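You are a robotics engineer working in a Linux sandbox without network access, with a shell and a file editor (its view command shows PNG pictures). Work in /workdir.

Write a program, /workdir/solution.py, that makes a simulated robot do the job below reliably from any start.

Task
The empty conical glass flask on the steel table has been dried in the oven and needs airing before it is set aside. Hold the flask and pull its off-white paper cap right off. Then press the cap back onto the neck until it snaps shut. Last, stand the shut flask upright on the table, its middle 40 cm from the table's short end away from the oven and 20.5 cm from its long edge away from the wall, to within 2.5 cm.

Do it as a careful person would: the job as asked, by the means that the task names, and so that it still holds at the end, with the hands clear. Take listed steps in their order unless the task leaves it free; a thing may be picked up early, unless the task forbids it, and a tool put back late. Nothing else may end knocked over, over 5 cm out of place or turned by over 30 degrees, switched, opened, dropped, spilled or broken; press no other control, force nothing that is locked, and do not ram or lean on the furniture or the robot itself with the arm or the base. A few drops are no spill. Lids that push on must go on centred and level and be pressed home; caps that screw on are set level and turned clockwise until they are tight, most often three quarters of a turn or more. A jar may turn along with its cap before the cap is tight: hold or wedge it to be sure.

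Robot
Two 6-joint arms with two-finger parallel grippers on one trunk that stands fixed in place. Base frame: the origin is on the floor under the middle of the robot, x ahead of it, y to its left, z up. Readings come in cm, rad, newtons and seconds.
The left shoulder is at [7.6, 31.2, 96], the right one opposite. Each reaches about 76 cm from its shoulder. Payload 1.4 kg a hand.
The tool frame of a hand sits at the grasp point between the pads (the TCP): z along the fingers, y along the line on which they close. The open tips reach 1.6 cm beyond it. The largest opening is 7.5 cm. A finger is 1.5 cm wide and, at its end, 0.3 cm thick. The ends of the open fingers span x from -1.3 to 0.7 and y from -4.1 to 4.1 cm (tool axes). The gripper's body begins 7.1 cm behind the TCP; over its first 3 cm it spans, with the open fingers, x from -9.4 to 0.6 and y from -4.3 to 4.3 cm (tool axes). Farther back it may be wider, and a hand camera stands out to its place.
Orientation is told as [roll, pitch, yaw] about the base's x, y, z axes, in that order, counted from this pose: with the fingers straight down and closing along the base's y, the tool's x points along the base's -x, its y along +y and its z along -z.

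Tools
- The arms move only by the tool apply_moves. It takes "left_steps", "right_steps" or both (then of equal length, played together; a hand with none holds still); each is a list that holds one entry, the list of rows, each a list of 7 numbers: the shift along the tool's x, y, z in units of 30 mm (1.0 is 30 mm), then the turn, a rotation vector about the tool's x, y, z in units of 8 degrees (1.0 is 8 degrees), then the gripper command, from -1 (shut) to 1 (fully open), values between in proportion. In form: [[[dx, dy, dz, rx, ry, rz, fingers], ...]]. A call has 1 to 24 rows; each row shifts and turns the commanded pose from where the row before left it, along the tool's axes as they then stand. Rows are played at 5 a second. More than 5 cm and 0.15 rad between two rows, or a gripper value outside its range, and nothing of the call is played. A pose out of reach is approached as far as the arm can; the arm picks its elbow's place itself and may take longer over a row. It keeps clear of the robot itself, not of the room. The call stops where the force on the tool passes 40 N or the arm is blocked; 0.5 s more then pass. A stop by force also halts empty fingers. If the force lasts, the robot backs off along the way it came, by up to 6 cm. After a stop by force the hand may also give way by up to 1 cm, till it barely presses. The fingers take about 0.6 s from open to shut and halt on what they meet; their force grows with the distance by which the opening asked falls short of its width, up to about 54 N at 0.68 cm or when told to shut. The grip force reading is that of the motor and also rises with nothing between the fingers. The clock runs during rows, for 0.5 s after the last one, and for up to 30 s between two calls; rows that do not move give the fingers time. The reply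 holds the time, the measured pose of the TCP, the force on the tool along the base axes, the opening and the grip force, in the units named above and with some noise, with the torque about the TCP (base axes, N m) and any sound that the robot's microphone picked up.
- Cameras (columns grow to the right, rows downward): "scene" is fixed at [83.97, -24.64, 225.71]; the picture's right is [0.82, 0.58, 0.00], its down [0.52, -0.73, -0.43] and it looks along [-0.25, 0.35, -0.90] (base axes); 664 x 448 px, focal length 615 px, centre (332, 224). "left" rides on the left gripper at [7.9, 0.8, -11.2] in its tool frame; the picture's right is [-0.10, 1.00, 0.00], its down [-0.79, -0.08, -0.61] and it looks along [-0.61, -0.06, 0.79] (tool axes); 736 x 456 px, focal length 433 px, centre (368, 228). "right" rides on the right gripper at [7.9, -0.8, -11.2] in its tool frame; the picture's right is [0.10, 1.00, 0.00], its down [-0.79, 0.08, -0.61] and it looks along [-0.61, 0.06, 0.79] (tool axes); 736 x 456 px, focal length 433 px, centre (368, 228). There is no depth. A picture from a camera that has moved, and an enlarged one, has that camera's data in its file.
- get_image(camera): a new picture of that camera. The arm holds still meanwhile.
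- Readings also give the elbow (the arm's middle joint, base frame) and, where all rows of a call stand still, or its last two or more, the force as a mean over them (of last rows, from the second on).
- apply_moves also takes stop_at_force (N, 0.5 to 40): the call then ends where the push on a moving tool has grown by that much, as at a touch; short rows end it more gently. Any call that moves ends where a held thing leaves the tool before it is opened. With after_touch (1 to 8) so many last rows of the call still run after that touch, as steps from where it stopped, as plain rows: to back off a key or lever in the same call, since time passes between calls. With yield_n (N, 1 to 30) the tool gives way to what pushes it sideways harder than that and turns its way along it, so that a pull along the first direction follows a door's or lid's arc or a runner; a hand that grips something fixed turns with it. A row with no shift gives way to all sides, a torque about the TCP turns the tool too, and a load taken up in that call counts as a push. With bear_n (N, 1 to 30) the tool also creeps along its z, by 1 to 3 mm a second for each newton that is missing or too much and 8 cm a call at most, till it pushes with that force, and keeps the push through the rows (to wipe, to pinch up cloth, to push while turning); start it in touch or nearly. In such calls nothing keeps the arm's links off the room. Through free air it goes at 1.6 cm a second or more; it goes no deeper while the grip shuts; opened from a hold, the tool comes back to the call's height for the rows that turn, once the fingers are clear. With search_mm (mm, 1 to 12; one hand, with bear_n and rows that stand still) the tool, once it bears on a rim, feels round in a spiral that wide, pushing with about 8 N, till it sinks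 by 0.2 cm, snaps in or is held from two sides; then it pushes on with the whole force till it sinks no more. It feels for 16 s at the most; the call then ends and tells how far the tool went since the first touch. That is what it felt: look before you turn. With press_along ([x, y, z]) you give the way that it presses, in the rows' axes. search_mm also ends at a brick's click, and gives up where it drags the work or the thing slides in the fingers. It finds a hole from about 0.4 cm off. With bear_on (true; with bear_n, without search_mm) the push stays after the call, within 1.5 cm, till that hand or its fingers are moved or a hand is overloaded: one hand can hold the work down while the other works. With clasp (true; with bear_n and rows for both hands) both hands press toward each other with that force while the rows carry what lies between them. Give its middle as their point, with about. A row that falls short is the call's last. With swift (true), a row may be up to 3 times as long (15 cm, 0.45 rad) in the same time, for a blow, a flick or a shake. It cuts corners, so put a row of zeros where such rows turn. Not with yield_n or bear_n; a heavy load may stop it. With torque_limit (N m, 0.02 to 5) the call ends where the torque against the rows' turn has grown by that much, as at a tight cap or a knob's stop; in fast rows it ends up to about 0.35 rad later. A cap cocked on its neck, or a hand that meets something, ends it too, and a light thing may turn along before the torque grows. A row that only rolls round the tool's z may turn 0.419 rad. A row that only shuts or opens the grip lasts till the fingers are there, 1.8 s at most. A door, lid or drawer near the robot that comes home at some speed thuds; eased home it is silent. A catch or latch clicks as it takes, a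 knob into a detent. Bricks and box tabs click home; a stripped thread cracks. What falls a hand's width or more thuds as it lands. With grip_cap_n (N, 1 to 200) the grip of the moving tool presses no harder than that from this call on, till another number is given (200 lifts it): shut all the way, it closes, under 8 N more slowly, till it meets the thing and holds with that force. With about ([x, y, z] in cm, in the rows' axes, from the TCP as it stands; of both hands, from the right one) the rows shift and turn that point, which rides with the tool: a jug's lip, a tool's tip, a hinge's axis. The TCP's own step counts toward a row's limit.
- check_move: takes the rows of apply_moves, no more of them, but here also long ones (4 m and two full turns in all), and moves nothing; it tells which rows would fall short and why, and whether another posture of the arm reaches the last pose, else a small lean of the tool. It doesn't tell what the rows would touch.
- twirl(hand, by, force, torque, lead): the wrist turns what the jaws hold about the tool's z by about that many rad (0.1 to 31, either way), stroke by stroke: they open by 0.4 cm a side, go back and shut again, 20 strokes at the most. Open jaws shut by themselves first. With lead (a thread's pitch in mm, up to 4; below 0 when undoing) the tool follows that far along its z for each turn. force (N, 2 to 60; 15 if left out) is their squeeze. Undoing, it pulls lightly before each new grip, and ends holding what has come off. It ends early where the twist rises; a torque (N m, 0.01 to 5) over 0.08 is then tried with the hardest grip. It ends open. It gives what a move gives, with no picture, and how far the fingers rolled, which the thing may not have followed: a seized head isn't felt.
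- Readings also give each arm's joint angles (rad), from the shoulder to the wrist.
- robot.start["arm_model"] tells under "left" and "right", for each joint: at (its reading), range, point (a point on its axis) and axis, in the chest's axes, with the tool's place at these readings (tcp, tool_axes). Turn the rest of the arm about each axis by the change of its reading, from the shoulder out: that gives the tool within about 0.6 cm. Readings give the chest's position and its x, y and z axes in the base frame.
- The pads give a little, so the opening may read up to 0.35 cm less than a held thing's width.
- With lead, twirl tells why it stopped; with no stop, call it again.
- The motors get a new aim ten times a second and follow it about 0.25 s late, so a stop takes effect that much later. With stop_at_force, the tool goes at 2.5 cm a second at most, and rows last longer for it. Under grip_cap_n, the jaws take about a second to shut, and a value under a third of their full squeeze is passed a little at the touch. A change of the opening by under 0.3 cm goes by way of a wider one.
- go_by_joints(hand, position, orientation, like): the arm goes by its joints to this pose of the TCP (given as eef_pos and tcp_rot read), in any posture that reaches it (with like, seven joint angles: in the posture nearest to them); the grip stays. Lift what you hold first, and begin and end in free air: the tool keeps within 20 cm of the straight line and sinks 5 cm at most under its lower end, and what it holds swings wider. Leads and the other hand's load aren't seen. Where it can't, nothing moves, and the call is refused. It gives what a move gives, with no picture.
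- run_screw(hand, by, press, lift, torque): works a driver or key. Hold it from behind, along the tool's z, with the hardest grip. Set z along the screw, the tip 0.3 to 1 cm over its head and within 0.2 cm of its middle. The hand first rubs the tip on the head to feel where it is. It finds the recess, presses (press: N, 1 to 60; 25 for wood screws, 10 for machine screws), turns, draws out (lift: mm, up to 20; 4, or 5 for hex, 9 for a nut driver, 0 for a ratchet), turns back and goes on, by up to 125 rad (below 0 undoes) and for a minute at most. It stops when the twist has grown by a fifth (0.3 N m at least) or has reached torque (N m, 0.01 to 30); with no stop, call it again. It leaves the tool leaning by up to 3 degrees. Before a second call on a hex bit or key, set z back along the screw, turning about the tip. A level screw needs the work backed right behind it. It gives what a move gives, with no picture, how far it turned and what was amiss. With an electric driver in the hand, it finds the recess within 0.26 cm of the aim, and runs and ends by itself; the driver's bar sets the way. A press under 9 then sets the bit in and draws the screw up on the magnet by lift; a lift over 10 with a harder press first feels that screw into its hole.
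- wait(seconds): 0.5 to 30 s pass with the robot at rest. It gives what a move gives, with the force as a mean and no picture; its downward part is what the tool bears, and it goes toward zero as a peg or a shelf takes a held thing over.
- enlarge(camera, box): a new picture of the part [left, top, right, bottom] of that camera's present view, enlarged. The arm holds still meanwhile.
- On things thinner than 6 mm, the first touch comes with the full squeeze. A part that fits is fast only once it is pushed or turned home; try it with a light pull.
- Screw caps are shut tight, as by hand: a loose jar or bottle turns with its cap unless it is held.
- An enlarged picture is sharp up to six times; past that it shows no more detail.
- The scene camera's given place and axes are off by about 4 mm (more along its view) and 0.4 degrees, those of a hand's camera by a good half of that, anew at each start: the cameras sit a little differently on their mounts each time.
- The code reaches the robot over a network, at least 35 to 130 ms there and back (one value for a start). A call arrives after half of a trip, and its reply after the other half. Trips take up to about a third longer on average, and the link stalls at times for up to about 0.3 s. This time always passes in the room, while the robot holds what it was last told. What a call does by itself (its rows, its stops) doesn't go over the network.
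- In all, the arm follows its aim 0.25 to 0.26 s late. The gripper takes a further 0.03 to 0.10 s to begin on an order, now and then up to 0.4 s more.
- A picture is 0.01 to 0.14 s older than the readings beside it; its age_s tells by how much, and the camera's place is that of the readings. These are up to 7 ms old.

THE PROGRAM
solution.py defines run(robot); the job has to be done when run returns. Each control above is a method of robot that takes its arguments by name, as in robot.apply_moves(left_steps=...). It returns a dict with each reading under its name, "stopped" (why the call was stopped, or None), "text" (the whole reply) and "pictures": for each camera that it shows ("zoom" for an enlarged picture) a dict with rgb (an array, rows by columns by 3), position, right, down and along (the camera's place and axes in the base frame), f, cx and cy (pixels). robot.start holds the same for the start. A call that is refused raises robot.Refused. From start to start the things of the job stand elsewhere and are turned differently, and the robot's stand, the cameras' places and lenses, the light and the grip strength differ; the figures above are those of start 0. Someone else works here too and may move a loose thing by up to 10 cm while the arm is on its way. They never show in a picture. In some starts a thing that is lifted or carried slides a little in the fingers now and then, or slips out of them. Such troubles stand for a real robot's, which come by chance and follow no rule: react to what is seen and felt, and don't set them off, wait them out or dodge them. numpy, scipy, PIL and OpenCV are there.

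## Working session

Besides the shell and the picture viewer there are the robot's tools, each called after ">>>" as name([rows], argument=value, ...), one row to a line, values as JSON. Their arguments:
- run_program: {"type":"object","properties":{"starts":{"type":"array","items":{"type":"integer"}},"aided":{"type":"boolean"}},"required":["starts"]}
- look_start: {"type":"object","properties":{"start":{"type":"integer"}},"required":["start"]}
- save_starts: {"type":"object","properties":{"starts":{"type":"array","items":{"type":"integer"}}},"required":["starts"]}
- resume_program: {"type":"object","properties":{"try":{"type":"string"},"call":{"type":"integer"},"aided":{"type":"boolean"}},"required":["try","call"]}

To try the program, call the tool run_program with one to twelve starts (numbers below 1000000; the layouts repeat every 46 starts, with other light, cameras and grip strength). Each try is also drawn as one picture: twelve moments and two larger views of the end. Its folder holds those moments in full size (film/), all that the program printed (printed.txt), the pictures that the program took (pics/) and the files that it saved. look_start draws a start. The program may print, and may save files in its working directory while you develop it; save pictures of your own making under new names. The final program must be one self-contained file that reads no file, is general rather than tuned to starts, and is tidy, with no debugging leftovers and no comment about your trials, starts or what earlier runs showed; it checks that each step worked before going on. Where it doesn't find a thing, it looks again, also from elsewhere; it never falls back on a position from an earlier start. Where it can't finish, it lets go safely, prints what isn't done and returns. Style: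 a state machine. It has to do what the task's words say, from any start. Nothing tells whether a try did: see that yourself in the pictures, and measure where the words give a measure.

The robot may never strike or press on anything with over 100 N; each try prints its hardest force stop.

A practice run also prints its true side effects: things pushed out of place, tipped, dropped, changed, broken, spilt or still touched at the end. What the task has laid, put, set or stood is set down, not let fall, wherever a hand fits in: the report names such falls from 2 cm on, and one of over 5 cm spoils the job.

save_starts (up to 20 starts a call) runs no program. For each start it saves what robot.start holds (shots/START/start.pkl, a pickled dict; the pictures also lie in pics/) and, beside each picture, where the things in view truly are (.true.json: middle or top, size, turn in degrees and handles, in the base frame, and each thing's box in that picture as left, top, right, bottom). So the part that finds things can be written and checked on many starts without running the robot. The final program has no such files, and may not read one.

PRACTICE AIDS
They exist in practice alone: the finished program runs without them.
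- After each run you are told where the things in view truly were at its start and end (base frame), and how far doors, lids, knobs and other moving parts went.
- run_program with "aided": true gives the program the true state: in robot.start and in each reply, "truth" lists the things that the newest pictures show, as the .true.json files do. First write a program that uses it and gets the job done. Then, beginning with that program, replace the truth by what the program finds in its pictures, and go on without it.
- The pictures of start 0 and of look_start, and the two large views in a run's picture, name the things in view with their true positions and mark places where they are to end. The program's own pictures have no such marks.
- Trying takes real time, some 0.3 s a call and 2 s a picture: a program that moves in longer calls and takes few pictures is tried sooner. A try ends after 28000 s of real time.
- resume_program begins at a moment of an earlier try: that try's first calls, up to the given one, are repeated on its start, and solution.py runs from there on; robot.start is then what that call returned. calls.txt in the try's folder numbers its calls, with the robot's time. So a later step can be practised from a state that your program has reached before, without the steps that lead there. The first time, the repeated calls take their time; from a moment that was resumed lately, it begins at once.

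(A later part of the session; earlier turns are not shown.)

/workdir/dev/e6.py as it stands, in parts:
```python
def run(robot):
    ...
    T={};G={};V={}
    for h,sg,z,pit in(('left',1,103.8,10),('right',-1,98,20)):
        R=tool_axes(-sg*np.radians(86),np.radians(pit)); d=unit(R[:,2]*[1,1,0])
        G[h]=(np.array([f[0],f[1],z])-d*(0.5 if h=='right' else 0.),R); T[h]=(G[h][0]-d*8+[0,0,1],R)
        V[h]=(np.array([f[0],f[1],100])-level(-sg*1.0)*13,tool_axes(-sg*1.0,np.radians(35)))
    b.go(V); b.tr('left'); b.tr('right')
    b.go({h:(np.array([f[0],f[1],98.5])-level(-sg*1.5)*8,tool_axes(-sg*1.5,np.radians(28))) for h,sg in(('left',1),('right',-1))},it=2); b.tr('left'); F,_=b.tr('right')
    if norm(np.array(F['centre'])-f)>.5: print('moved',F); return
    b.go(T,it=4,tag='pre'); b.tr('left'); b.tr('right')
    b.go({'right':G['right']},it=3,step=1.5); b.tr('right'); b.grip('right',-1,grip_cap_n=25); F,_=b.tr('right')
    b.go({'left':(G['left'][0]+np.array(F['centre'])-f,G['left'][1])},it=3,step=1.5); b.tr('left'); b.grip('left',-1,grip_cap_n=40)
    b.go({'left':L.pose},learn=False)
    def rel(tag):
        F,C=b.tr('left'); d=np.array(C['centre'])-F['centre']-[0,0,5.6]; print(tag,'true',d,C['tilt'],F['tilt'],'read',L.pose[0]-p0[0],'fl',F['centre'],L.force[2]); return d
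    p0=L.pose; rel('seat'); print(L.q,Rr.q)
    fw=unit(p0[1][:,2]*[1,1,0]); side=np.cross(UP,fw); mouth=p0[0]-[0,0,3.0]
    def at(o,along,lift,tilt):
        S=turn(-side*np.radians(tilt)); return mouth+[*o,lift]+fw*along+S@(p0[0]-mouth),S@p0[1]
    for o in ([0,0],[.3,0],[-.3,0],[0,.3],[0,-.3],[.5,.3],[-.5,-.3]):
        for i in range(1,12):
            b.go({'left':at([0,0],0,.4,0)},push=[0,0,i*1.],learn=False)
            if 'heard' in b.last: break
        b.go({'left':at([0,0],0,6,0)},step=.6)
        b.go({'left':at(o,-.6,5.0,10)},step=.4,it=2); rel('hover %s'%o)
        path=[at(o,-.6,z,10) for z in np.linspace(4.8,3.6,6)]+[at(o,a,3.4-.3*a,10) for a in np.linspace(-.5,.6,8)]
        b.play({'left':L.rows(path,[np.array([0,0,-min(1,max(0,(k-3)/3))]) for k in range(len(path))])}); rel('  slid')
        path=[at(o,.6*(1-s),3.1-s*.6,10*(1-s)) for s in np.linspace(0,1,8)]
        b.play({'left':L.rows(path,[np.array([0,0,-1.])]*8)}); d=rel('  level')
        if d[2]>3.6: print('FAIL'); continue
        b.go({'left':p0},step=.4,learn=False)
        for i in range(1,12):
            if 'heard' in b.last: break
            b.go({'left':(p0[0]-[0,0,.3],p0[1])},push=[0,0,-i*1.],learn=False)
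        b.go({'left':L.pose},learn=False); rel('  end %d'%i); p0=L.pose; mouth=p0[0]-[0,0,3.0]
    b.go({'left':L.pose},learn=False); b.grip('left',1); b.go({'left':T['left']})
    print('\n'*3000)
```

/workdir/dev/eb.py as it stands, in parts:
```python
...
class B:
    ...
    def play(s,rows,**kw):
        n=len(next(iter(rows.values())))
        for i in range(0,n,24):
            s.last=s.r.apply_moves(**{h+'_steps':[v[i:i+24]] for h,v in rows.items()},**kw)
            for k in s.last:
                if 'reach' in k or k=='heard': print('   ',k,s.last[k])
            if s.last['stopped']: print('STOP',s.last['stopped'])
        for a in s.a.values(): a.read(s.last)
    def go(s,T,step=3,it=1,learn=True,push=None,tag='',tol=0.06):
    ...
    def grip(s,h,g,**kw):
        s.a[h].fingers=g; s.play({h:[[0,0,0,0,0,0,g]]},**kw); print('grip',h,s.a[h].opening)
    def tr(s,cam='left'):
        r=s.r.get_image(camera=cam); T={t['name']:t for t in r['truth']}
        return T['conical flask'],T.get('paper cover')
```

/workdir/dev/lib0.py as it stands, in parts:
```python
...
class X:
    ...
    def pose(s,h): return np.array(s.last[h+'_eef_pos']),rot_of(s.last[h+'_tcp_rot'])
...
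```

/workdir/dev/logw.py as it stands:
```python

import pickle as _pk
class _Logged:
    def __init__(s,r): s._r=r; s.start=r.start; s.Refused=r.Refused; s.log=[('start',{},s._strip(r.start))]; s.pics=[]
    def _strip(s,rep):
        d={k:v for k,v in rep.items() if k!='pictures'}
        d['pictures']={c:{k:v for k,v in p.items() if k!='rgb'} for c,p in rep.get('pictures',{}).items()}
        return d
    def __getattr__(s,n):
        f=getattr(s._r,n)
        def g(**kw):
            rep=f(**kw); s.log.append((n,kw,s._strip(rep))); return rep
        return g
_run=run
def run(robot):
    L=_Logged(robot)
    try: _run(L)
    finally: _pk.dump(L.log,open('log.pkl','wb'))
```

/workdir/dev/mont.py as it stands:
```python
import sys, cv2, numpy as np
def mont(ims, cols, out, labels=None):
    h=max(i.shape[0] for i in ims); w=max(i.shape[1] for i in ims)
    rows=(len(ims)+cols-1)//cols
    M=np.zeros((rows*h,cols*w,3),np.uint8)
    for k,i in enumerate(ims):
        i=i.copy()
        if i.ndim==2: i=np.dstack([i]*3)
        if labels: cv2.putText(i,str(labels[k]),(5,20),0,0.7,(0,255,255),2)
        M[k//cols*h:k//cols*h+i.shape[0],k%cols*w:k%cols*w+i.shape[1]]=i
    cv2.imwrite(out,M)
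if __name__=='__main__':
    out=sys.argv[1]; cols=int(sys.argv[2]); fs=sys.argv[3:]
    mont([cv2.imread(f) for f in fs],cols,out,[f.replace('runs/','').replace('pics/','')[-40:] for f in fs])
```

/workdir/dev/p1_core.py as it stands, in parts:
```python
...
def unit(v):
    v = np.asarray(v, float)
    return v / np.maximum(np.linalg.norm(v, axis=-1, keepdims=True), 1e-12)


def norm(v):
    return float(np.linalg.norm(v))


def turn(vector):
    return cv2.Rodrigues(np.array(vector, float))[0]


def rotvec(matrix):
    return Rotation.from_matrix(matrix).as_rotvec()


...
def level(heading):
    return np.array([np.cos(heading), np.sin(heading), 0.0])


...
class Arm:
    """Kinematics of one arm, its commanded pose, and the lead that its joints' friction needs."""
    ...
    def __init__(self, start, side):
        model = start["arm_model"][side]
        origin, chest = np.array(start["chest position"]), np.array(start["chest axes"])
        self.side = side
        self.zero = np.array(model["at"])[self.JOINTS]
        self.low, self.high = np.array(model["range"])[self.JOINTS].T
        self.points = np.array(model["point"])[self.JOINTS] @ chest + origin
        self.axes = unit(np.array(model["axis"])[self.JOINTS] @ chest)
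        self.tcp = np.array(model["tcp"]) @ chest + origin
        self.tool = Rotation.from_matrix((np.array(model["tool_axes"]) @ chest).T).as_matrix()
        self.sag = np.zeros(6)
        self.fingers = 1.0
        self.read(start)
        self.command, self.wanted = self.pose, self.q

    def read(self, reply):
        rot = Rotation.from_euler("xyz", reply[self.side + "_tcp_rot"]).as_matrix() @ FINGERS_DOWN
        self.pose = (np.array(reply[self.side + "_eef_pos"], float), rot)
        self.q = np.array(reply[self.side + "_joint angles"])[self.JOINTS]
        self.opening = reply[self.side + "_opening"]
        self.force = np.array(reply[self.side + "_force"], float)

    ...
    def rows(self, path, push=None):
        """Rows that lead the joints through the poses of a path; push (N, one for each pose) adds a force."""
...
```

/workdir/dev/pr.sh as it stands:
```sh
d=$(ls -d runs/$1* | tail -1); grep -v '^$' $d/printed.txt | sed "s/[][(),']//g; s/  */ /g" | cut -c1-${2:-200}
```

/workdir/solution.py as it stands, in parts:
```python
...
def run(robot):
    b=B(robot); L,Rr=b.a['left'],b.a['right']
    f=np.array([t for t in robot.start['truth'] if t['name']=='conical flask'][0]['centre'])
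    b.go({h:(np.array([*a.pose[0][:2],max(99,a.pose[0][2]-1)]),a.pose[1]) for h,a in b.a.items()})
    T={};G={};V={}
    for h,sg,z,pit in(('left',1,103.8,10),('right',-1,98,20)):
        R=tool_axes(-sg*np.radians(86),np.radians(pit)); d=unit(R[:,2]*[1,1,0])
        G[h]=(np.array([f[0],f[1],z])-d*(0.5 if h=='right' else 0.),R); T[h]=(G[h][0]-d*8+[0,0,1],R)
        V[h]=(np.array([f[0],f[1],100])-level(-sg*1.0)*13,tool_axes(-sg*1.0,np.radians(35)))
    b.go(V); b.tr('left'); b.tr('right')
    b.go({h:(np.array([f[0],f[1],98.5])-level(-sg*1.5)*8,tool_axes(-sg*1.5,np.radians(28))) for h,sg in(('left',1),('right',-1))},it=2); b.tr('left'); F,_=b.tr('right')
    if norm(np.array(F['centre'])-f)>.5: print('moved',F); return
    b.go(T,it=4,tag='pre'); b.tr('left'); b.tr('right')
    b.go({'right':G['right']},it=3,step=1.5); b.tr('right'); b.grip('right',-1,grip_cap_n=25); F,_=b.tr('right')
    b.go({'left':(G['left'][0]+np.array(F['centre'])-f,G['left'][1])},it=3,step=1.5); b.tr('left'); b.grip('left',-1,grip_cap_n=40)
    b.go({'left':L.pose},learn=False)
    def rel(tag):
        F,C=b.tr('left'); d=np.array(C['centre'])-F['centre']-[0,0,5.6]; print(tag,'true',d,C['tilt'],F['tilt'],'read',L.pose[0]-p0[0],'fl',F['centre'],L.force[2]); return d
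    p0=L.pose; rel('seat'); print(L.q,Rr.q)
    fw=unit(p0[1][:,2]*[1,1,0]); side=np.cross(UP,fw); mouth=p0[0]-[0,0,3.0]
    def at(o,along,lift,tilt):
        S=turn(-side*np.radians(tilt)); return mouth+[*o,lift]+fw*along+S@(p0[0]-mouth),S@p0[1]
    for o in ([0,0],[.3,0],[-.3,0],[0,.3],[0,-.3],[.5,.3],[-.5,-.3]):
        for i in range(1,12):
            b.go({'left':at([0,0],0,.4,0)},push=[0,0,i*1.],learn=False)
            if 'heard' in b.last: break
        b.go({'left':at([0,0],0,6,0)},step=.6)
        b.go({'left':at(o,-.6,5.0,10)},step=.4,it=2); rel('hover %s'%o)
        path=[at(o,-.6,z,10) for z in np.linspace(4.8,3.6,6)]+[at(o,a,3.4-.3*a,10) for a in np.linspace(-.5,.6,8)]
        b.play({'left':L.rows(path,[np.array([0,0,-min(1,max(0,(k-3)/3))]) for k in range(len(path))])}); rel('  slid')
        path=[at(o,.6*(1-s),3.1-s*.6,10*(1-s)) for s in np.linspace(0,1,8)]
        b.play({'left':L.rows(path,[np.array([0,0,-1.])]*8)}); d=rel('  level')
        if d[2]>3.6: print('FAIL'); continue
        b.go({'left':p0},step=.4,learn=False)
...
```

```bash
cd /workdir; bash dev/pr.sh
```

```text
pre 0 l e 0.04 -0.1 0.11 r 0.1 -0.7 0.2 Fz 1.4
pre 0 r e 0.15 -0.05 -0.04 r -0.1 -0. 0. Fz 0.8
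pre 1 l e -0.18 -0.08 -0.06 r 0.1 0.2 -0.1 Fz 0.0
pre 1 r e -0.09 0.05 -0.12 r 0.2 0. 0.2 Fz 0.4
pre 2 l e 0.11 -0.08 -0.17 r 0.2 0.2 0. Fz -2.7
pre 2 r e -0.1 -0.02 -0.04 r 0.1 0.4 0.1 Fz -0.4
pre 3 l e 0.06 -0.08 -0.11 r -0.1 -0. 0.1 Fz 1.1
pre 3 r e -0.12 0.16 0.06 r 0.1 0. 0.3 Fz -0.7
grip right 5.61
grip left 4.55
seat true 0. 0. 0. 0 0 read 0. 0. 0. fl 53.4 1.7 97.1 -1.9
 0.27 0.6 1.34 0.12 0.39 -0.47 0.35 0.71 1.23 0.37 0.53 -0.66
 heard pop
hover 0 0 true -0.5 0.6 5.3 10 1 read -0.14 0.99 5.1 fl 53.5 1.7 97.1 -1.0
 slid true -0.2 0.4 4.2 11 1 read 0.09 0.52 3.88 fl 53.5 1.6 97.1 2.4
 level true -0.2 0. 4. 3 1 read -0.08 -0.13 3.82 fl 53.6 1.6 97.1 3.6
FAIL
hover 0.3 0 true -0.6 0.7 5. 10 4 read 0.15 1.03 4.98 fl 53.8 1.6 97.3 0.2
 slid true -0.1 0.3 3.8 10 4 read 0.45 0.39 3.67 fl 53.8 1.6 97.3 2.6
 level true 0. -0.1 2. 1 1 read 0.23 -0.05 2.02 fl 53.7 1.7 97.2 -0.8
 heard snap
 end 2 true 0.1 -0.1 0. 0 0 read 0.25 0.07 -0.05 fl 53.6 1.8 97.1 -1.6
 heard pop
hover -0.3 0 true -0.7 0.6 5. 10 1 read -0.4 1.06 4.96 fl 53.6 1.8 97.2 0.1
 slid true -0.4 0.5 4.2 11 1 read -0.15 0.6 3.87 fl 53.7 1.7 97.1 2.0
 level true -0.2 0.1 4. 3 0 read -0.26 -0.05 3.82 fl 53.7 1.6 97.1 0.7
FAIL
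hover 0 0.3 true -0.7 1.1 5. 10 3 read -0.14 1.35 4.93 fl 53.9 1.6 97.2 1.3
 slid true -0.2 0.8 3.9 10 3 read 0.23 0.77 3.73 fl 53.9 1.6 97.2 2.1
 level true -0.2 0.4 4. 3 2 read -0.06 0.21 3.97 fl 53.9 1.6 97.2 2.2
FAIL
hover 0 -0.3 true -0.6 0.6 5.1 10 2 read -0.09 0.77 5.02 fl 53.9 1.6 97.2 0.2
 slid true -0.3 0.4 4.1 10 2 read 0.14 0.31 3.93 fl 53.9 1.5 97.2 2.5
 level true 0. -0.2 2.1 0 1 read 0.08 -0.26 2.1 fl 53.8 1.7 97.2 -2.2
 heard snap
 end 2 true 0. -0.1 0. 0 1 read 0.05 -0.19 0.05 fl 53.8 1.7 97.1 0.3
 heard pop
hover 0.5 0.3 true 0.1 0.8 5. 10 1 read 0.44 1.4 4.83 fl 53.7 1.7 97.2 1.2
 slid true 0. 0.5 3.8 10 1 read 0.4 0.67 3.64 fl 53.8 1.6 97.2 2.8
 level true 0. 0. 2.1 1 0 read 0.15 0.17 2.04 fl 53.8 1.7 97.1 -1.4
 heard snap
 end 2 true 0. 0. 0. 0 0 read 0.07 0.15 -0.07 fl 53.8 1.7 97.1 -3.0
 heard pop
hover -0.5 -0.3 true -0.9 0.4 5.3 10 0 read -0.53 0.75 5.07 fl 53.8 1.7 97.1 2.0
 slid true -0.9 0.3 4.3 11 0 read -0.48 0.29 4.03 fl 53.9 1.5 97.1 2.8
 level true -0.7 -0.1 4. 2 0 read -0.62 -0.34 3.85 fl 53.9 1.4 97.1 2.5
FAIL
grip left 7.51
```

```bash
cd /workdir; python3 - <<'E'
s=open('dev/e6.py').read()
s=s.replace("b.grip('right',-1,grip_cap_n=25); F,_=b.tr('right')","""b.grip('right',-1,grip_cap_n=30); F,_=b.tr('right'); print(F['centre'],F['tilt'])
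    h0=Rr.pose; b.play({'right':Rr.rows([h0]*6,[np.array([0,0,-k*1.3]) for k in range(1,7)])}); F,_=b.tr('right'); print(F['centre'],F['tilt'],Rr.pose[0]-h0[0],np.degrees(rotvec(Rr.pose[1]@h0[1].T)),Rr.force,Rr.opening)""")
a=s.index("        b.go({'left':at(o,-.6,5.0,10)}"); e=s.index("        if d[2]>3.6")
s=s[:a]+"""        b.go({'left':at(o,0,4.7,0)},step=.4,it=2); rel('hover %s'%o)
        b.go({'left':at(o,0,3.4,0)},step=.3,learn=False); d=rel('  down')
        for r in (.15,.3,.45,.6,.75):
            if d[2]<3.7: break
            path=[at(np.array(o)+r*level(a)[:2],0,3.2,0) for a in np.arange(13)*np.pi/6]
            b.play({'left':L.rows(path,[np.array([0,0,-.7])]*len(path))}); d=rel('  stir %s'%r)
"""+s[e:].replace('3.6','3.7')
s=s.replace("b.go(T,it=4,tag='pre')","b.go(T,it=2)")
open('dev/e7.py','w').write(s)
E
cat dev/p1_core.py dev/eb.py dev/e7.py dev/logw.py > solution.py
```

```text
(no output)
```

>>> run_program(starts=[37], aided=true)

```text
start 37: the program ran to its end; ended at 218 s after 190 calls; force stops 0; side effects: clean flask is still touched; clean flask/cap is still touched; picture: runs/011_start37/film.png
truly, at the start (base frame, cm): conical flask middle [53.7, 1.6, 97.1], turned 107.0 degrees; prep table top top [90.0, 12.4, 90.0], turned 0.0 degrees; sample box lid middle [65.0, 24.1, 94.1], turned -180.0 degrees; sample box middle [65.0, 24.1, 92.3], turned -180.0 degrees; paper cover middle [53.7, 1.6, 102.7], turned 107.0 degrees; petri dish middle [40.0, 0.0, 90.7], turned -180.0 degrees; oven flex middle [88.3, 42.7, 104.2]
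truly, at the end (base frame, cm): conical flask middle [54.1, 1.3, 97.1], turned 105.0 degrees; prep table top top [90.0, 12.4, 90.0], turned 0.0 degrees; paper cover middle [53.1, 0.5, 106.3], turned 107.0 degrees; petri dish middle [40.0, 0.0, 90.7], turned -180.0 degrees; sample box lid middle [65.0, 24.1, 94.1], turned -180.0 degrees; sample box middle [65.0, 24.1, 92.3], turned -180.0 degrees
```

```bash
cd /workdir; bash dev/pr.sh
```

```text
grip right 5.53
53.9 1.6 97.1 0
53.9 1.6 97.1 0 0.04 -0.07 -0.31 -0.49 0.36 -0.23 6.4 0.5 9.1 5.52
grip left 4.52
seat true 0. 0. 0. 1 0 read 0. 0. 0. fl 53.7 1.7 97.1 -1.6
 0.27 0.61 1.33 0.13 0.4 -0.47 0.35 0.71 1.23 0.36 0.55 -0.65
 heard pop
hover 0 0 true 0. 0. 4.7 1 0 read -0.03 -0.02 4.69 fl 53.7 1.7 97.1 0.6
 down true 0.1 -0.1 4.1 2 0 read 0.04 -0.1 4. fl 53.7 1.7 97.1 3.9
 stir 0.15 true 0.1 -0.2 4.1 2 0 read 0.14 -0.06 3.92 fl 53.7 1.7 97.1 0.0
 stir 0.3 true 0.1 -0.3 4.1 2 0 read 0.16 -0.11 3.93 fl 53.7 1.7 97.1 0.5
 stir 0.45 true 0. -0.4 4.1 1 0 read 0.1 -0.18 3.92 fl 53.7 1.7 97.1 0.6
 stir 0.6 true -0.2 -0.1 4. 1 0 read 0.09 -0.12 3.92 fl 53.8 1.5 97.1 2.1
 stir 0.75 true 0. 0. 2.7 1 0 read 0.39 -0.12 2.67 fl 53.9 1.4 97.1 -1.3
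 heard snap
 end 2 true 0. 0. 0. 1 0 read 0.26 -0.19 -0.08 fl 53.9 1.4 97.1 -2.1
 heard pop
hover 0.3 0 true 0.4 -0.1 4.7 1 0 read 0.29 0.01 4.75 fl 53.8 1.5 97.1 1.5
 down true 0.5 -0.2 4.1 3 0 read 0.27 -0.14 4.1 fl 53.8 1.5 97.1 4.6
 stir 0.15 true 0.5 -0.2 4.1 3 0 read 0.4 -0.05 4.03 fl 53.8 1.5 97.1 1.8
 stir 0.3 true 0.5 -0.3 4.1 2 0 read 0.43 -0.07 4.02 fl 53.8 1.5 97.1 0.2
 stir 0.45 true 0.5 -0.3 4.1 2 0 read 0.55 -0.1 4.01 fl 53.8 1.5 97.1 0.8
 stir 0.6 true 0.6 -0.4 4.1 2 0 read 0.61 -0.14 4.04 fl 53.8 1.5 97.1 0.2
 stir 0.75 true 0.6 -0.6 4.1 2 0 read 0.67 -0.3 4. fl 53.8 1.5 97.1 0.5
FAIL
hover -0.3 0 true -0.3 -0.1 4.6 1 0 read -0.26 0.02 4.62 fl 53.9 1.5 97.1 1.4
 down true -0.3 -0.1 4. 2 0 read -0.3 0.04 4.04 fl 53.9 1.5 97.1 0.1
 stir 0.15 true -0.3 -0.1 4. 2 0 read -0.23 0.06 3.94 fl 53.9 1.5 97.1 -0.9
 stir 0.3 true -0.2 -0.1 4. 2 0 read -0.21 0.03 3.95 fl 53.9 1.5 97.1 -0.3
 stir 0.45 true -0.1 0. 4. 2 0 read -0.09 0.07 3.95 fl 53.9 1.5 97.1 0.2
 stir 0.6 true 0. -0.1 3. 0 0 read 0.09 0.07 2.95 fl 53.9 1.5 97.1 -1.1
 heard snap
 end 2 true 0. 0. 0. 1 0 read 0.01 0.1 0.04 fl 53.9 1.5 97.1 -2.3
 heard pop
hover 0 0.3 true 0. 0.2 4.7 1 0 read -0.11 0.18 4.64 fl 53.8 1.5 97.1 -2.9
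 down true 0.1 0.2 4.1 2 0 read 0.02 0.3 4.05 fl 53.8 1.5 97.1 2.7
 stir 0.15 true 0. 0.2 4.1 2 0 read 0.03 0.27 3.98 fl 53.9 1.5 97.1 -0.5
 stir 0.3 true -0.1 0.2 4. 2 0 read 0.01 0.31 3.94 fl 53.9 1.5 97.1 -0.2
 stir 0.45 true -0.1 0.1 4. 1 0 read 0.08 0.23 3.92 fl 53.9 1.5 97.1 0.5
 stir 0.6 true 0. 0. 2.8 0 0 read 0.16 0.15 2.79 fl 53.9 1.5 97.1 -2.4
 heard snap
 end 2 true 0. 0. 0. 1 0 read 0.01 0. 0.01 fl 53.9 1.5 97.1 0.4
 heard pop
hover 0 -0.3 true 0. -0.1 4.5 1 0 read -0.08 -0.23 4.47 fl 53.9 1.5 97.1 -3.6
 down true 0.2 -0.2 4.1 2 0 read 0.17 -0.24 4.02 fl 53.9 1.5 97.1 2.2
 stir 0.15 true 0.2 -0.3 4.1 2 0 read 0.23 -0.25 3.99 fl 53.9 1.5 97.1 2.0
 stir 0.3 true 0.3 -0.3 4.1 2 0 read 0.3 -0.34 3.98 fl 53.9 1.5 97.1 0.1
 stir 0.45 true 0.2 -0.6 4.1 2 0 read 0.32 -0.41 3.97 fl 53.9 1.5 97.1 0.2
 stir 0.6 true 0.3 -0.7 4.1 2 0 read 0.36 -0.57 3.97 fl 53.9 1.5 97.1 0.0
 stir 0.75 true 0. 0. 4. 1 0 read 0.26 -0.27 3.92 fl 54.1 1.2 97.1 0.1
FAIL
hover 0.5 0.3 true 0.3 0.3 4.8 1 0 read 0.52 0.23 4.77 fl 54.1 1.3 97.1 0.5
 down true 0.3 0.3 4.1 2 0 read 0.49 0.15 4.06 fl 54.1 1.3 97.1 2.3
 stir 0.15 true 0.3 0.3 4.1 3 0 read 0.59 0.2 4. fl 54.1 1.3 97.1 1.1
 stir 0.3 true 0.4 0.3 4.1 2 0 read 0.66 0.23 3.99 fl 54.1 1.3 97.1 -0.4
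 stir 0.45 true 0.4 0.3 4.1 2 0 read 0.69 0.23 4. fl 54.1 1.3 97.1 1.7
 stir 0.6 true 0.5 0.2 4.1 2 0 read 0.76 0.1 3.99 fl 54.1 1.3 97.1 0.1
 stir 0.75 true 0. 0.1 4. 1 0 read 0.37 0.02 3.9 fl 54.1 1.3 97.1 -0.1
FAIL
hover -0.5 -0.3 true -0.7 -0.1 4.6 1 0 read -0.47 -0.2 4.54 fl 54.1 1.3 97.1 0.4
 down true -0.6 -0.2 4. 2 0 read -0.47 -0.45 3.91 fl 54.1 1.3 97.1 0.5
 stir 0.15 true -0.7 -0.1 4. 2 0 read -0.44 -0.26 3.88 fl 54.1 1.3 97.1 1.5
 stir 0.3 true -0.6 -0.1 4. 2 0 read -0.4 -0.22 3.87 fl 54.1 1.3 97.1 0.6
 stir 0.45 true -0.5 -0.3 4. 2 0 read -0.28 -0.37 3.91 fl 54.1 1.3 97.1 -0.3
 stir 0.6 true -0.7 -0.5 4. 1 0 read -0.33 -0.55 3.9 fl 54.1 1.3 97.1 -0.4
 stir 0.75 true -0.6 -0.4 4. 1 0 read -0.2 -0.5 3.9 fl 54.1 1.3 97.1 0.1
FAIL
grip left 7.5
```

```bash
cd /workdir; python3 - <<'E'
s=open('dev/e7.py').read()
s=s.replace("for o in ([0,0],[.3,0],[-.3,0],[0,.3],[0,-.3],[.5,.3],[-.5,-.3]):","TH=20\n    for lat,alo in ([0,0],[.15,0],[-.15,0],[.3,0],[-.3,0],[0,.4],[0,-.4],[.5,0],[-.5,0]):")
a=s.index("        b.go({'left':at(o,0,4.7,0)}"); e=s.index("        if d[2]>3.7")
s=s[:a]+"""        o=np.zeros(2)
        for k in range(3):
            b.go({'left':at(o,-.8,5.3,TH)},step=.5); F,C=b.tr('left'); d=np.array(C['centre'])-F['centre']+fw*2.5*np.sin(np.radians(TH))
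            er=(d-side*lat-fw*(alo-.8))[:2]
            if norm(er)<.1: break
            o=o-er*.8
        print('hover',lat,alo,'err',er,'o',o)
        path=[at(o,-.8,z,TH) for z in np.linspace(5,3.6,6)]+[at(o,a,3.4-.3*a,TH) for a in np.linspace(-.7,.9,12)]
        b.play({'left':L.rows(path,[np.array([0,0,-2*min(1,max(0,(k-3)/3))]) for k in range(len(path))])}); rel('  slid')
        path=[at(o*(1-.5*s),.9-.4*s,3.1-s*.6,TH*(1-s)) for s in np.linspace(0,1,14)]
        b.play({'left':L.rows(path[:7],[np.array([0,0,-2.])]*7)}); d=rel('  half')
        b.play({'left':L.rows(path[7:],[np.array([0,0,-1.5])]*7)}); d=rel('  level')
"""+s[e:]
s=s.replace("for i in range(1,12):\n            b.go({'left':at([0,0],0,.4,0)}","for i in range(1,12):\n            if L.pose[0][2]>p0[0][2]+1: break\n            b.go({'left':at([0,0],0,.4,0)}")
s=s.replace("103.8,10","103.8,15")
open('dev/e8.py','w').write(s)
E
cat dev/p1_core.py dev/eb.py dev/e8.py dev/logw.py > solution.py
```

```text
(no output)
```

>>> run_program(starts=[37], aided=true)

```text
start 37: the program ran to its end; ended at 193 s after 198 calls; force stops 0; side effects: clean flask is still touched; picture: runs/012_start37/film.png
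truly, at the start (base frame, cm): conical flask middle [53.7, 1.6, 97.1], turned 107.0 degrees; prep table top top [90.0, 12.4, 90.0], turned 0.0 degrees; sample box lid middle [65.0, 24.1, 94.1], turned -180.0 degrees; sample box middle [65.0, 24.1, 92.3], turned -180.0 degrees; paper cover middle [53.7, 1.6, 102.7], turned 107.0 degrees; petri dish middle [40.0, 0.0, 90.7], turned -180.0 degrees; oven flex middle [88.3, 42.7, 104.2]
truly, at the end (base frame, cm): conical flask middle [54.2, 1.2, 97.1], turned 105.0 degrees; prep table top top [90.0, 12.4, 90.0], turned 0.0 degrees; paper cover middle [54.2, 1.2, 102.7], turned 107.0 degrees; petri dish middle [40.0, 0.0, 90.7], turned -180.0 degrees; sample box lid middle [65.0, 24.1, 94.1], turned -180.0 degrees; sample box middle [65.0, 24.1, 92.3], turned -180.0 degrees
```

```bash
cd /workdir; bash dev/pr.sh
```

```text
grip right 5.6
53.9 1.6 97.1 0
53.9 1.6 97.1 0 0.08 -0.16 -0.32 -0.44 0.3 -0.34 -1.6 0.1 7.4 5.6
 heard pop
grip left 4.53
 heard snap
seat true 0. 0. 0. 0 0 read 0. 0. 0. fl 53.7 1.6 97.1 1.3
 0.28 0.63 1.2 0.39 0.45 -0.61 0.35 0.71 1.24 0.35 0.54 -0.66
 heard pop
hover 0 0 err 0.15 -0.05 o 0.76 0.52
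 slid true -0.1 0.9 3.4 21 0 read 0.67 1.23 2.96 fl 53.8 1.6 97.1 1.1
 half true 0. 0.5 3.3 11 0 read 0.43 0.59 3.08 fl 53.8 1.5 97.1 1.3
 level true 0. 0. 1.4 3 0 read 0.18 -0.09 1.38 fl 53.8 1.5 97.1 -0.2
 heard snap
 end 2 true 0. 0. 0. 0 0 read 0.16 -0.01 -0.07 fl 53.8 1.5 97.1 -1.6
 heard pop
hover 0.15 0 err -0. -0.16 o 0.88 0.55
 slid true 0. 0.9 3.4 21 0 read 0.62 1.18 2.98 fl 53.8 1.5 97.1 1.9
 half true 0. 0.4 3.4 12 0 read 0.34 0.54 3.15 fl 53.9 1.5 97.1 0.6
 level true 0. 0. 1.4 3 0 read 0.14 -0.05 1.38 fl 53.9 1.5 97.1 -4.5
 heard snap
 end 2 true 0. 0. 0. 0 0 read -0.02 -0.12 -0.01 fl 53.9 1.5 97.1 -0.5
 heard pop
hover -0.15 0 err -0.1 -0.03 o 0.72 0.56
 slid true -0.1 0.9 3.4 21 0 read 0.63 1.25 2.93 fl 53.9 1.5 97.1 2.7
 half true 0. 0.5 3.4 12 0 read 0.36 0.63 3.14 fl 53.9 1.4 97.1 -0.6
 level true 0. 0. 1.2 2 0 read 0.09 -0.12 1.21 fl 53.9 1.4 97.1 0.2
 heard snap
 end 1 true 0. 0. 0. 0 0 read 0.1 0.02 0.01 fl 53.9 1.4 97.1 2.2
 heard pop
hover 0.3 0 err -0.05 -0.08 o 1.04 0.44
 slid true 0. 0.9 3.4 20 0 read 0.68 1.03 2.96 fl 54.0 1.3 97.1 2.5
 half true 0. 0.4 3.3 12 0 read 0.44 0.45 3.13 fl 54.0 1.3 97.1 0.6
 level true 0. 0. 1.4 3 0 read 0.15 -0.22 1.36 fl 54.0 1.3 97.1 -4.4
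 heard snap
 end 2 true 0. 0. 0. 1 0 read 0.13 -0.06 0. fl 54.0 1.3 97.1 -2.6
 heard pop
hover -0.3 0 err 0.05 -0.12 o 0.37 0.53
 slid true -0.1 0.9 3.4 21 0 read 0.47 1.18 2.93 fl 54.0 1.4 97.1 1.7
 half true -0.1 0.5 3.4 12 0 read 0.17 0.57 3.13 fl 54.0 1.3 97.1 1.6
 level true 0. -0.1 1.3 2 0 read -0.03 -0.09 1.27 fl 54.0 1.4 97.1 -2.9
 heard snap
 end 2 true 0. 0. 0. 0 0 read -0.09 -0.06 0. fl 54.0 1.4 97.1 -0.2
 heard pop
hover 0 0.4 err -0.09 0.05 o 0.85 0.12
 slid true 0. 0.9 3.4 21 0 read 0.76 1.01 2.97 fl 54.1 1.2 97.1 1.6
 half true 0.1 0.5 3.3 12 0 read 0.5 0.39 3.11 fl 54.1 1.1 97.1 1.1
 level true 0.1 0. 1.5 2 0 read 0.21 -0.22 1.52 fl 54.1 1.2 97.1 -1.8
 heard snap
 end 2 true 0. 0. 0. 1 0 read 0.13 -0.16 0.02 fl 54.1 1.2 97.1 -0.3
 heard pop
hover 0 -0.4 err -0.02 0.05 o 0.82 0.87
 slid true -0.1 1.1 3.6 21 0 read 0.61 1.48 3.14 fl 54.1 1.2 97.1 2.5
 half true 0. 0.5 3.4 12 0 read 0.32 0.72 3.11 fl 54.1 1.2 97.1 1.0
 level true 0. 0. 1.5 2 0 read 0.08 -0.01 1.43 fl 54.1 1.2 97.1 -2.3
 heard snap
 end 2 true 0. 0. 0. 1 0 read 0.04 0.09 0. fl 54.1 1.2 97.1 1.6
 heard pop
hover 0.5 0 err -0.05 0.01 o 1.2 0.55
 slid true 0. 1.1 3.7 20 0 read 0.69 1.3 3.32 fl 54.2 1.1 97.1 2.3
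 half true 0. 0.5 3.4 12 0 read 0.41 0.51 3.09 fl 54.2 1.1 97.1 0.7
 level true 0.1 0. 1.7 1 0 read 0.18 -0.15 1.66 fl 54.2 1.1 97.1 -2.1
 heard snap
 end 4 true 0. 0. 0. 1 0 read 0.08 -0.11 0.02 fl 54.2 1.2 97.1 -0.4
 heard pop
hover -0.5 0 err 0.05 -0.1 o 0.37 0.49
 slid true -0.1 0.9 3.4 21 0 read 0.52 1.25 2.94 fl 54.2 1.2 97.1 2.9
 half true 0. 0.4 3.4 12 0 read 0.26 0.65 3.05 fl 54.2 1.2 97.1 -0.1
 level true 0. 0. 1.6 2 0 read 0.02 -0.05 1.53 fl 54.2 1.2 97.1 -2.3
 heard snap
 end 2 true 0. 0. 0. 1 0 read 0.02 -0.05 -0.05 fl 54.2 1.2 97.1 1.8
grip left 7.48
```

```bash
cd /workdir; cat > dev/p2_hand.py <<'E'

# ---------------------------------------------------------------- pictures

class View:
    """A picture and its camera. Given a tool's pose, the camera is told in that tool's axes."""

    def __init__(self, picture, tool=None):
        self.rgb = np.asarray(picture["rgb"], np.float32)
        self.grey = self.rgb.mean(axis=2)
        self.place = np.array(picture["position"], float)
        self.axes = np.array([picture["right"], picture["down"], picture["along"]], float)
        self.f, self.centre = picture["f"], np.array([picture["cx"], picture["cy"]]) - 0.5
        if tool is not None:
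            self.place, self.axes = (self.place - tool[0]) @ tool[1], self.axes @ tool[1]

    def project(self, points):
        seen = (points - self.place) @ self.axes.T
        return self.centre + self.f * seen[..., :2] / np.maximum(seen[..., 2:], 0.1)

    def rays(self, pixels):
        flat = (np.asarray(pixels, float) - self.centre) / self.f
        return unit(flat @ self.axes[:2] + self.axes[2])

    def at_height(self, pixels, z):
        rays = self.rays(pixels)
        return self.place + rays * (z - self.place[2]) / rays[..., 2:]

    def shows(self, pixels, margin=0):
        size = np.array(self.grey.shape[::-1])
        return np.all((pixels >= margin) & (pixels <= size - 1 - margin), axis=-1)


def blur(image, sigma):
    return cv2.GaussianBlur(image, (0, 0), sigma)


def sample(image, pixels):
    return ndimage.map_coordinates(image, [pixels[..., 1], pixels[..., 0]], order=1, mode="nearest")


# ---------------------------------------------------------------- the flask in a hand's camera

FOOT_RADIUS, FOOT_ROUND, CONE_SLANT = 4.25, 1.3, 0.30
NECK_RADIUS, LIP_HEIGHT = 1.7, 14.2
BAND_RADIUS, BAND_HEIGHT = 2.0, 12.3
CAP_RADIUS, CAP_MOUTH, CAP_TOP = 2.3, 10.2, 15.2


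def flask_profile():
    """Rows of radius, height and the normal's outward and upward parts, from the foot to the lip."""
    angle = np.linspace(-1.55, CONE_SLANT, 60)
    foot = np.c_[FOOT_RADIUS + FOOT_ROUND * (np.cos(angle) - 1), FOOT_ROUND * (1 + np.sin(angle)), angle]
    radius = np.linspace(foot[-1, 0], NECK_RADIUS, 60)
    cone = np.c_[radius, foot[-1, 1] + (foot[-1, 0] - radius) / np.tan(CONE_SLANT), np.full(60, CONE_SLANT)]
    neck = np.c_[np.full(30, NECK_RADIUS), np.linspace(cone[-1, 1], LIP_HEIGHT - 0.5, 30), np.zeros(30)]
    rows = np.vstack([foot, cone[1:], neck[1:]])
    return np.c_[rows[:, :2], np.cos(rows[:, 2]), np.sin(rows[:, 2])]


def outline(eye, foot, axis, heights):
    """Points of the glass's outline as seen from the eye, and the glass's normals there."""
    rise = (eye - foot) @ axis
    near = eye - foot - axis * rise
    distance, near = norm(near), unit(near)
    r, z, out, up = flask_profile().T
    cosine = (out * r + up * (z - rise)) / (out * distance)
    keep = (np.abs(cosine) < 1) & (z >= heights[0]) & (z <= heights[1])
    r, z, out, up, cosine = (a[keep, None] for a in (r, z, out, up, cosine))
    points, normals = [], []
    for way in (-1, 1):
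        radial = cosine * near + way * np.sqrt(1 - cosine ** 2) * np.cross(axis, near)
        points.append((foot + r * radial + z * axis)[::way])
        normals.append((out * radial + up * axis)[::way])
    return np.vstack(points), np.vstack(normals)


def yellow_patches(view):
    """The pixels of each patch with the rubber band's colour, the largest first."""
    rgb = blur(view.rgb, 0.8)
    rgb = rgb / np.median((rgb + 1) / (rgb.mean(axis=2, keepdims=True) + 1), axis=(0, 1))
    red, green, blue = np.moveaxis(rgb, 2, 0)
    yellow = ((red + green) / 2 - blue) / ((red + green) / 2 + 12) * (red > green) * (green > 0.55 * red)
    weak = yellow > 0.27
    count, labels = cv2.connectedComponents(cv2.dilate(weak.astype(np.uint8), np.ones((7, 7), np.uint8)))
    strong = np.bincount(labels[yellow > 0.38], minlength=count)
    return [np.argwhere(weak & (labels == k))[:, ::-1] for k in np.argsort(-strong)[:4] if k and strong[k] >= 25]


def band_middle(view, pixels, axis):
    """The middle of a ring of the band's size that lies round the axis and covers these pixels."""
    rays = view.rays(pixels)
    across = unit(np.cross(axis, rays.mean(axis=0)))
    ahead = np.cross(across, axis)
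    bearing = np.arctan2(rays @ across, rays @ ahead)
    first, last = np.percentile(bearing, [0.3, 99.7])
    middle, distance = (first + last) / 2, BAND_RADIUS / np.sin((last - first) / 2)
    aside = distance * np.sin(bearing - middle)
    run = distance * np.cos(bearing - middle) - np.sqrt(np.maximum(BAND_RADIUS ** 2 - aside ** 2, 0))
    rise = run * (rays @ axis) / np.hypot(rays @ across, rays @ ahead)
    if rise.std() > 0.45:
        return None
    return view.place + distance * (np.cos(middle) * ahead + np.sin(middle) * across) + rise.mean() * axis


def find_band(view, expected, axis, within):
    """The middle of the cap's band, if it is seen this near to where it is expected."""
    for pixels in yellow_patches(view):
        middle = band_middle(view, pixels, axis) if view.shows(pixels, 1).all() else None
        if middle is not None and norm(middle - expected) < within:
            return middle
    return None


def edge_evidence(view, pixels, outward, reach):
    """For each outline pixel and each step outward from it: how much an outermost edge shows there."""
    steps = np.arange(-reach, reach + 0.25, 0.5)
    spots = pixels[:, None] + outward[:, None] * steps[:, None]
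    slope = np.gradient(sample(blur(view.grey, 0.7), spots), 0.5, axis=1)
    slope = np.abs(ndimage.uniform_filter1d(np.clip(slope, -6, 6), 3, axis=0))
    edge = slope ** 2 / (slope ** 2 + 1.5 ** 2)
    beyond = np.roll(ndimage.uniform_filter1d(edge, 7, axis=1), -9, axis=1)
    return ndimage.gaussian_filter1d((edge - 0.7 * beyond) * view.shows(spots, 3), 1.2, axis=1)


def fit_outline(view, anchor, height, axis, doubt, heights):
    """Fit the glass's outline. The anchor is a guess of the axis's point at that height; doubt holds
    how far off it may be across the view, along it and along the axis, and the axis itself.

    Gives the flask's foot, its axis, and the evidence on the weaker flank (0 to 1).
    """
    across = unit(np.cross(axis, anchor - view.place))
    ahead = np.cross(across, axis)
    shifts = np.array([across, ahead, axis, 0 * axis, 0 * axis]) * np.r_[doubt[:3], 0, 0][:, None]
    spins = np.array([0 * axis, 0 * axis, 0 * axis, across, ahead]) * doubt[3]
    chance = np.random.default_rng(0)
    state, evidence = np.zeros(5), 0.0

    def placed():
        leaned = turn(state @ spins) @ axis
        return anchor + state @ shifts - height * leaned, leaned

    for spread, reach in ((1.0, 90), (0.4, 50), (0.12, 20)):
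        foot, leaned = placed()
        points, normals = outline(view.place, foot, leaned, heights)
        pixels = view.project(points)
        if view.shows(pixels).sum() < 8:
            return foot, leaned, 0.0
        outward = unit(normals @ view.axes[:2].T)
        motions = shifts[:, None] + np.cross(spins[:, None], points - foot - height * leaned)
        effect = ((view.project(points + 0.01 * motions) - pixels) * outward).sum(axis=2) * 100
        table = edge_evidence(view, pixels, outward, reach)
        tries = np.vstack([np.zeros(5), chance.normal(0, spread, (6000, 5))])
        for round_ in range(7):
            columns = np.clip(np.rint(2 * (tries @ effect + reach)).astype(int), 0, table.shape[1] - 1)
            found = table[np.arange(len(table)), columns]
            order = np.argsort(0.6 * ((state + tries) ** 2).sum(axis=1) - found.sum(axis=1))[:40]
            best, found = tries[order], found[order[0]]
            jumps = chance.normal(0, spread * 0.3 * 0.65 ** round_, (40, 40, 5)) * chance.random((40, 40, 1))
            tries = np.vstack([best, (best + jumps).reshape(-1, 5)])
        state = state + best[0]
        flanks = [view.shows(pixels, 3) & (way * normals @ across > 0) for way in (-1, 1)]
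        evidence = min(found[flank].sum() / max(flank.sum(), 6) for flank in flanks)
    return *placed(), float(evidence)

E
cat > dev/ds.py <<'E'
import pickle,sys,glob,os,json; sys.path.insert(0,'/workdir/dev')
import numpy as np, cv2
from mont import mont
np.set_printoptions(precision=2,suppress=True,linewidth=200)
def source(*parts):
    import types
    m=types.ModuleType('sol'); exec(compile(''.join(open(f).read() for p in parts for f in glob.glob('/workdir/dev/p%s_*.py'%p)),'sol','exec'),m.__dict__); return m
def pics(run):
    """yield (index in log, call, kw, reply, picture dict, file)"""
    d=sorted(glob.glob('/workdir/runs/%s*'%run))[0]; L=pickle.load(open(d+'/log.pkl','rb'))
    fs=[f for f in sorted(glob.glob(d+'/pics/*.png'),key=lambda f:int(os.path.basename(f).split('_')[0])) if not os.path.basename(f).startswith('000')]; k=0; out=[]
    for i,(n,kw,r) in enumerate(L[1:],1):
        for c,p in r['pictures'].items():
            if k<len(fs): out.append(dict(i=i,call=n,cam=kw.get('camera'),reply=r,pic=p,file=fs[k]))
            k+=1
    return L,out
def load(o): return dict(o['pic'],rgb=cv2.imread(o['file'])[:,:,::-1])
def thing(r,n): return next((t for t in r.get('truth',[]) if t['name']==n),None)
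def draw(v,pts,col=(0,0,255),im=None,r=0):
    if im is None: im=np.ascontiguousarray(v.rgb[:,:,::-1].astype(np.uint8))
    for p in v.project(pts):
        if v.shows(p): cv2.circle(im,tuple(np.rint(p).astype(int).tolist()),r,col,-1)
    return im
E
cat > dev/t4.py <<'E'
from ds import *
import time
S=source(1,2)
ims=[]
for run in('007','008','010'):
    L,P=pics(run); A={h:S.Arm(L[0][2],h) for h in S.SIDES}
    for o in P[:6]:
        if o['cam']=='scene': continue
        a=A[o['cam']]; a.read(o['reply']); v=S.View(load(o))
        foot=np.array(thing(o['reply'],'conical flask')['centre'])-[0,0,7.1]
        t=time.time(); b=S.find_band(v,foot+S.UP*S.BAND_HEIGHT,S.UP,6)
        if b is None: print(o['file'],'noband'); continue
        f,ax,ev=S.fit_outline(v,b,S.BAND_HEIGHT,S.UP,(.1,1.2,.4,.06),(0,8.5))
        print(run,o['file'][-13:],'band',b-foot,'fit',f+ax*S.BAND_HEIGHT-b,np.degrees(ax[:2]),round(ev,2),round(time.time()-t,2))
        im=draw(v,S.outline(v.place,f,ax,(0,15))[0]); ims.append(im[::-1,::-1][40:,170:570])
mont(ims[:10],5,'dev/m1.png')
E
python3 dev/t4.py
```

```text
Traceback (most recent call last):
  File "/workdir/dev/t4.py", line 9, in <module>
    a=A[o['cam']]; a.read(o['reply']); v=S.View(load(o))
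                   ~~~~~~^^^^^^^^^^^^
  File "sol", line 81, in read
KeyError: 'left_tcp_rot'
```

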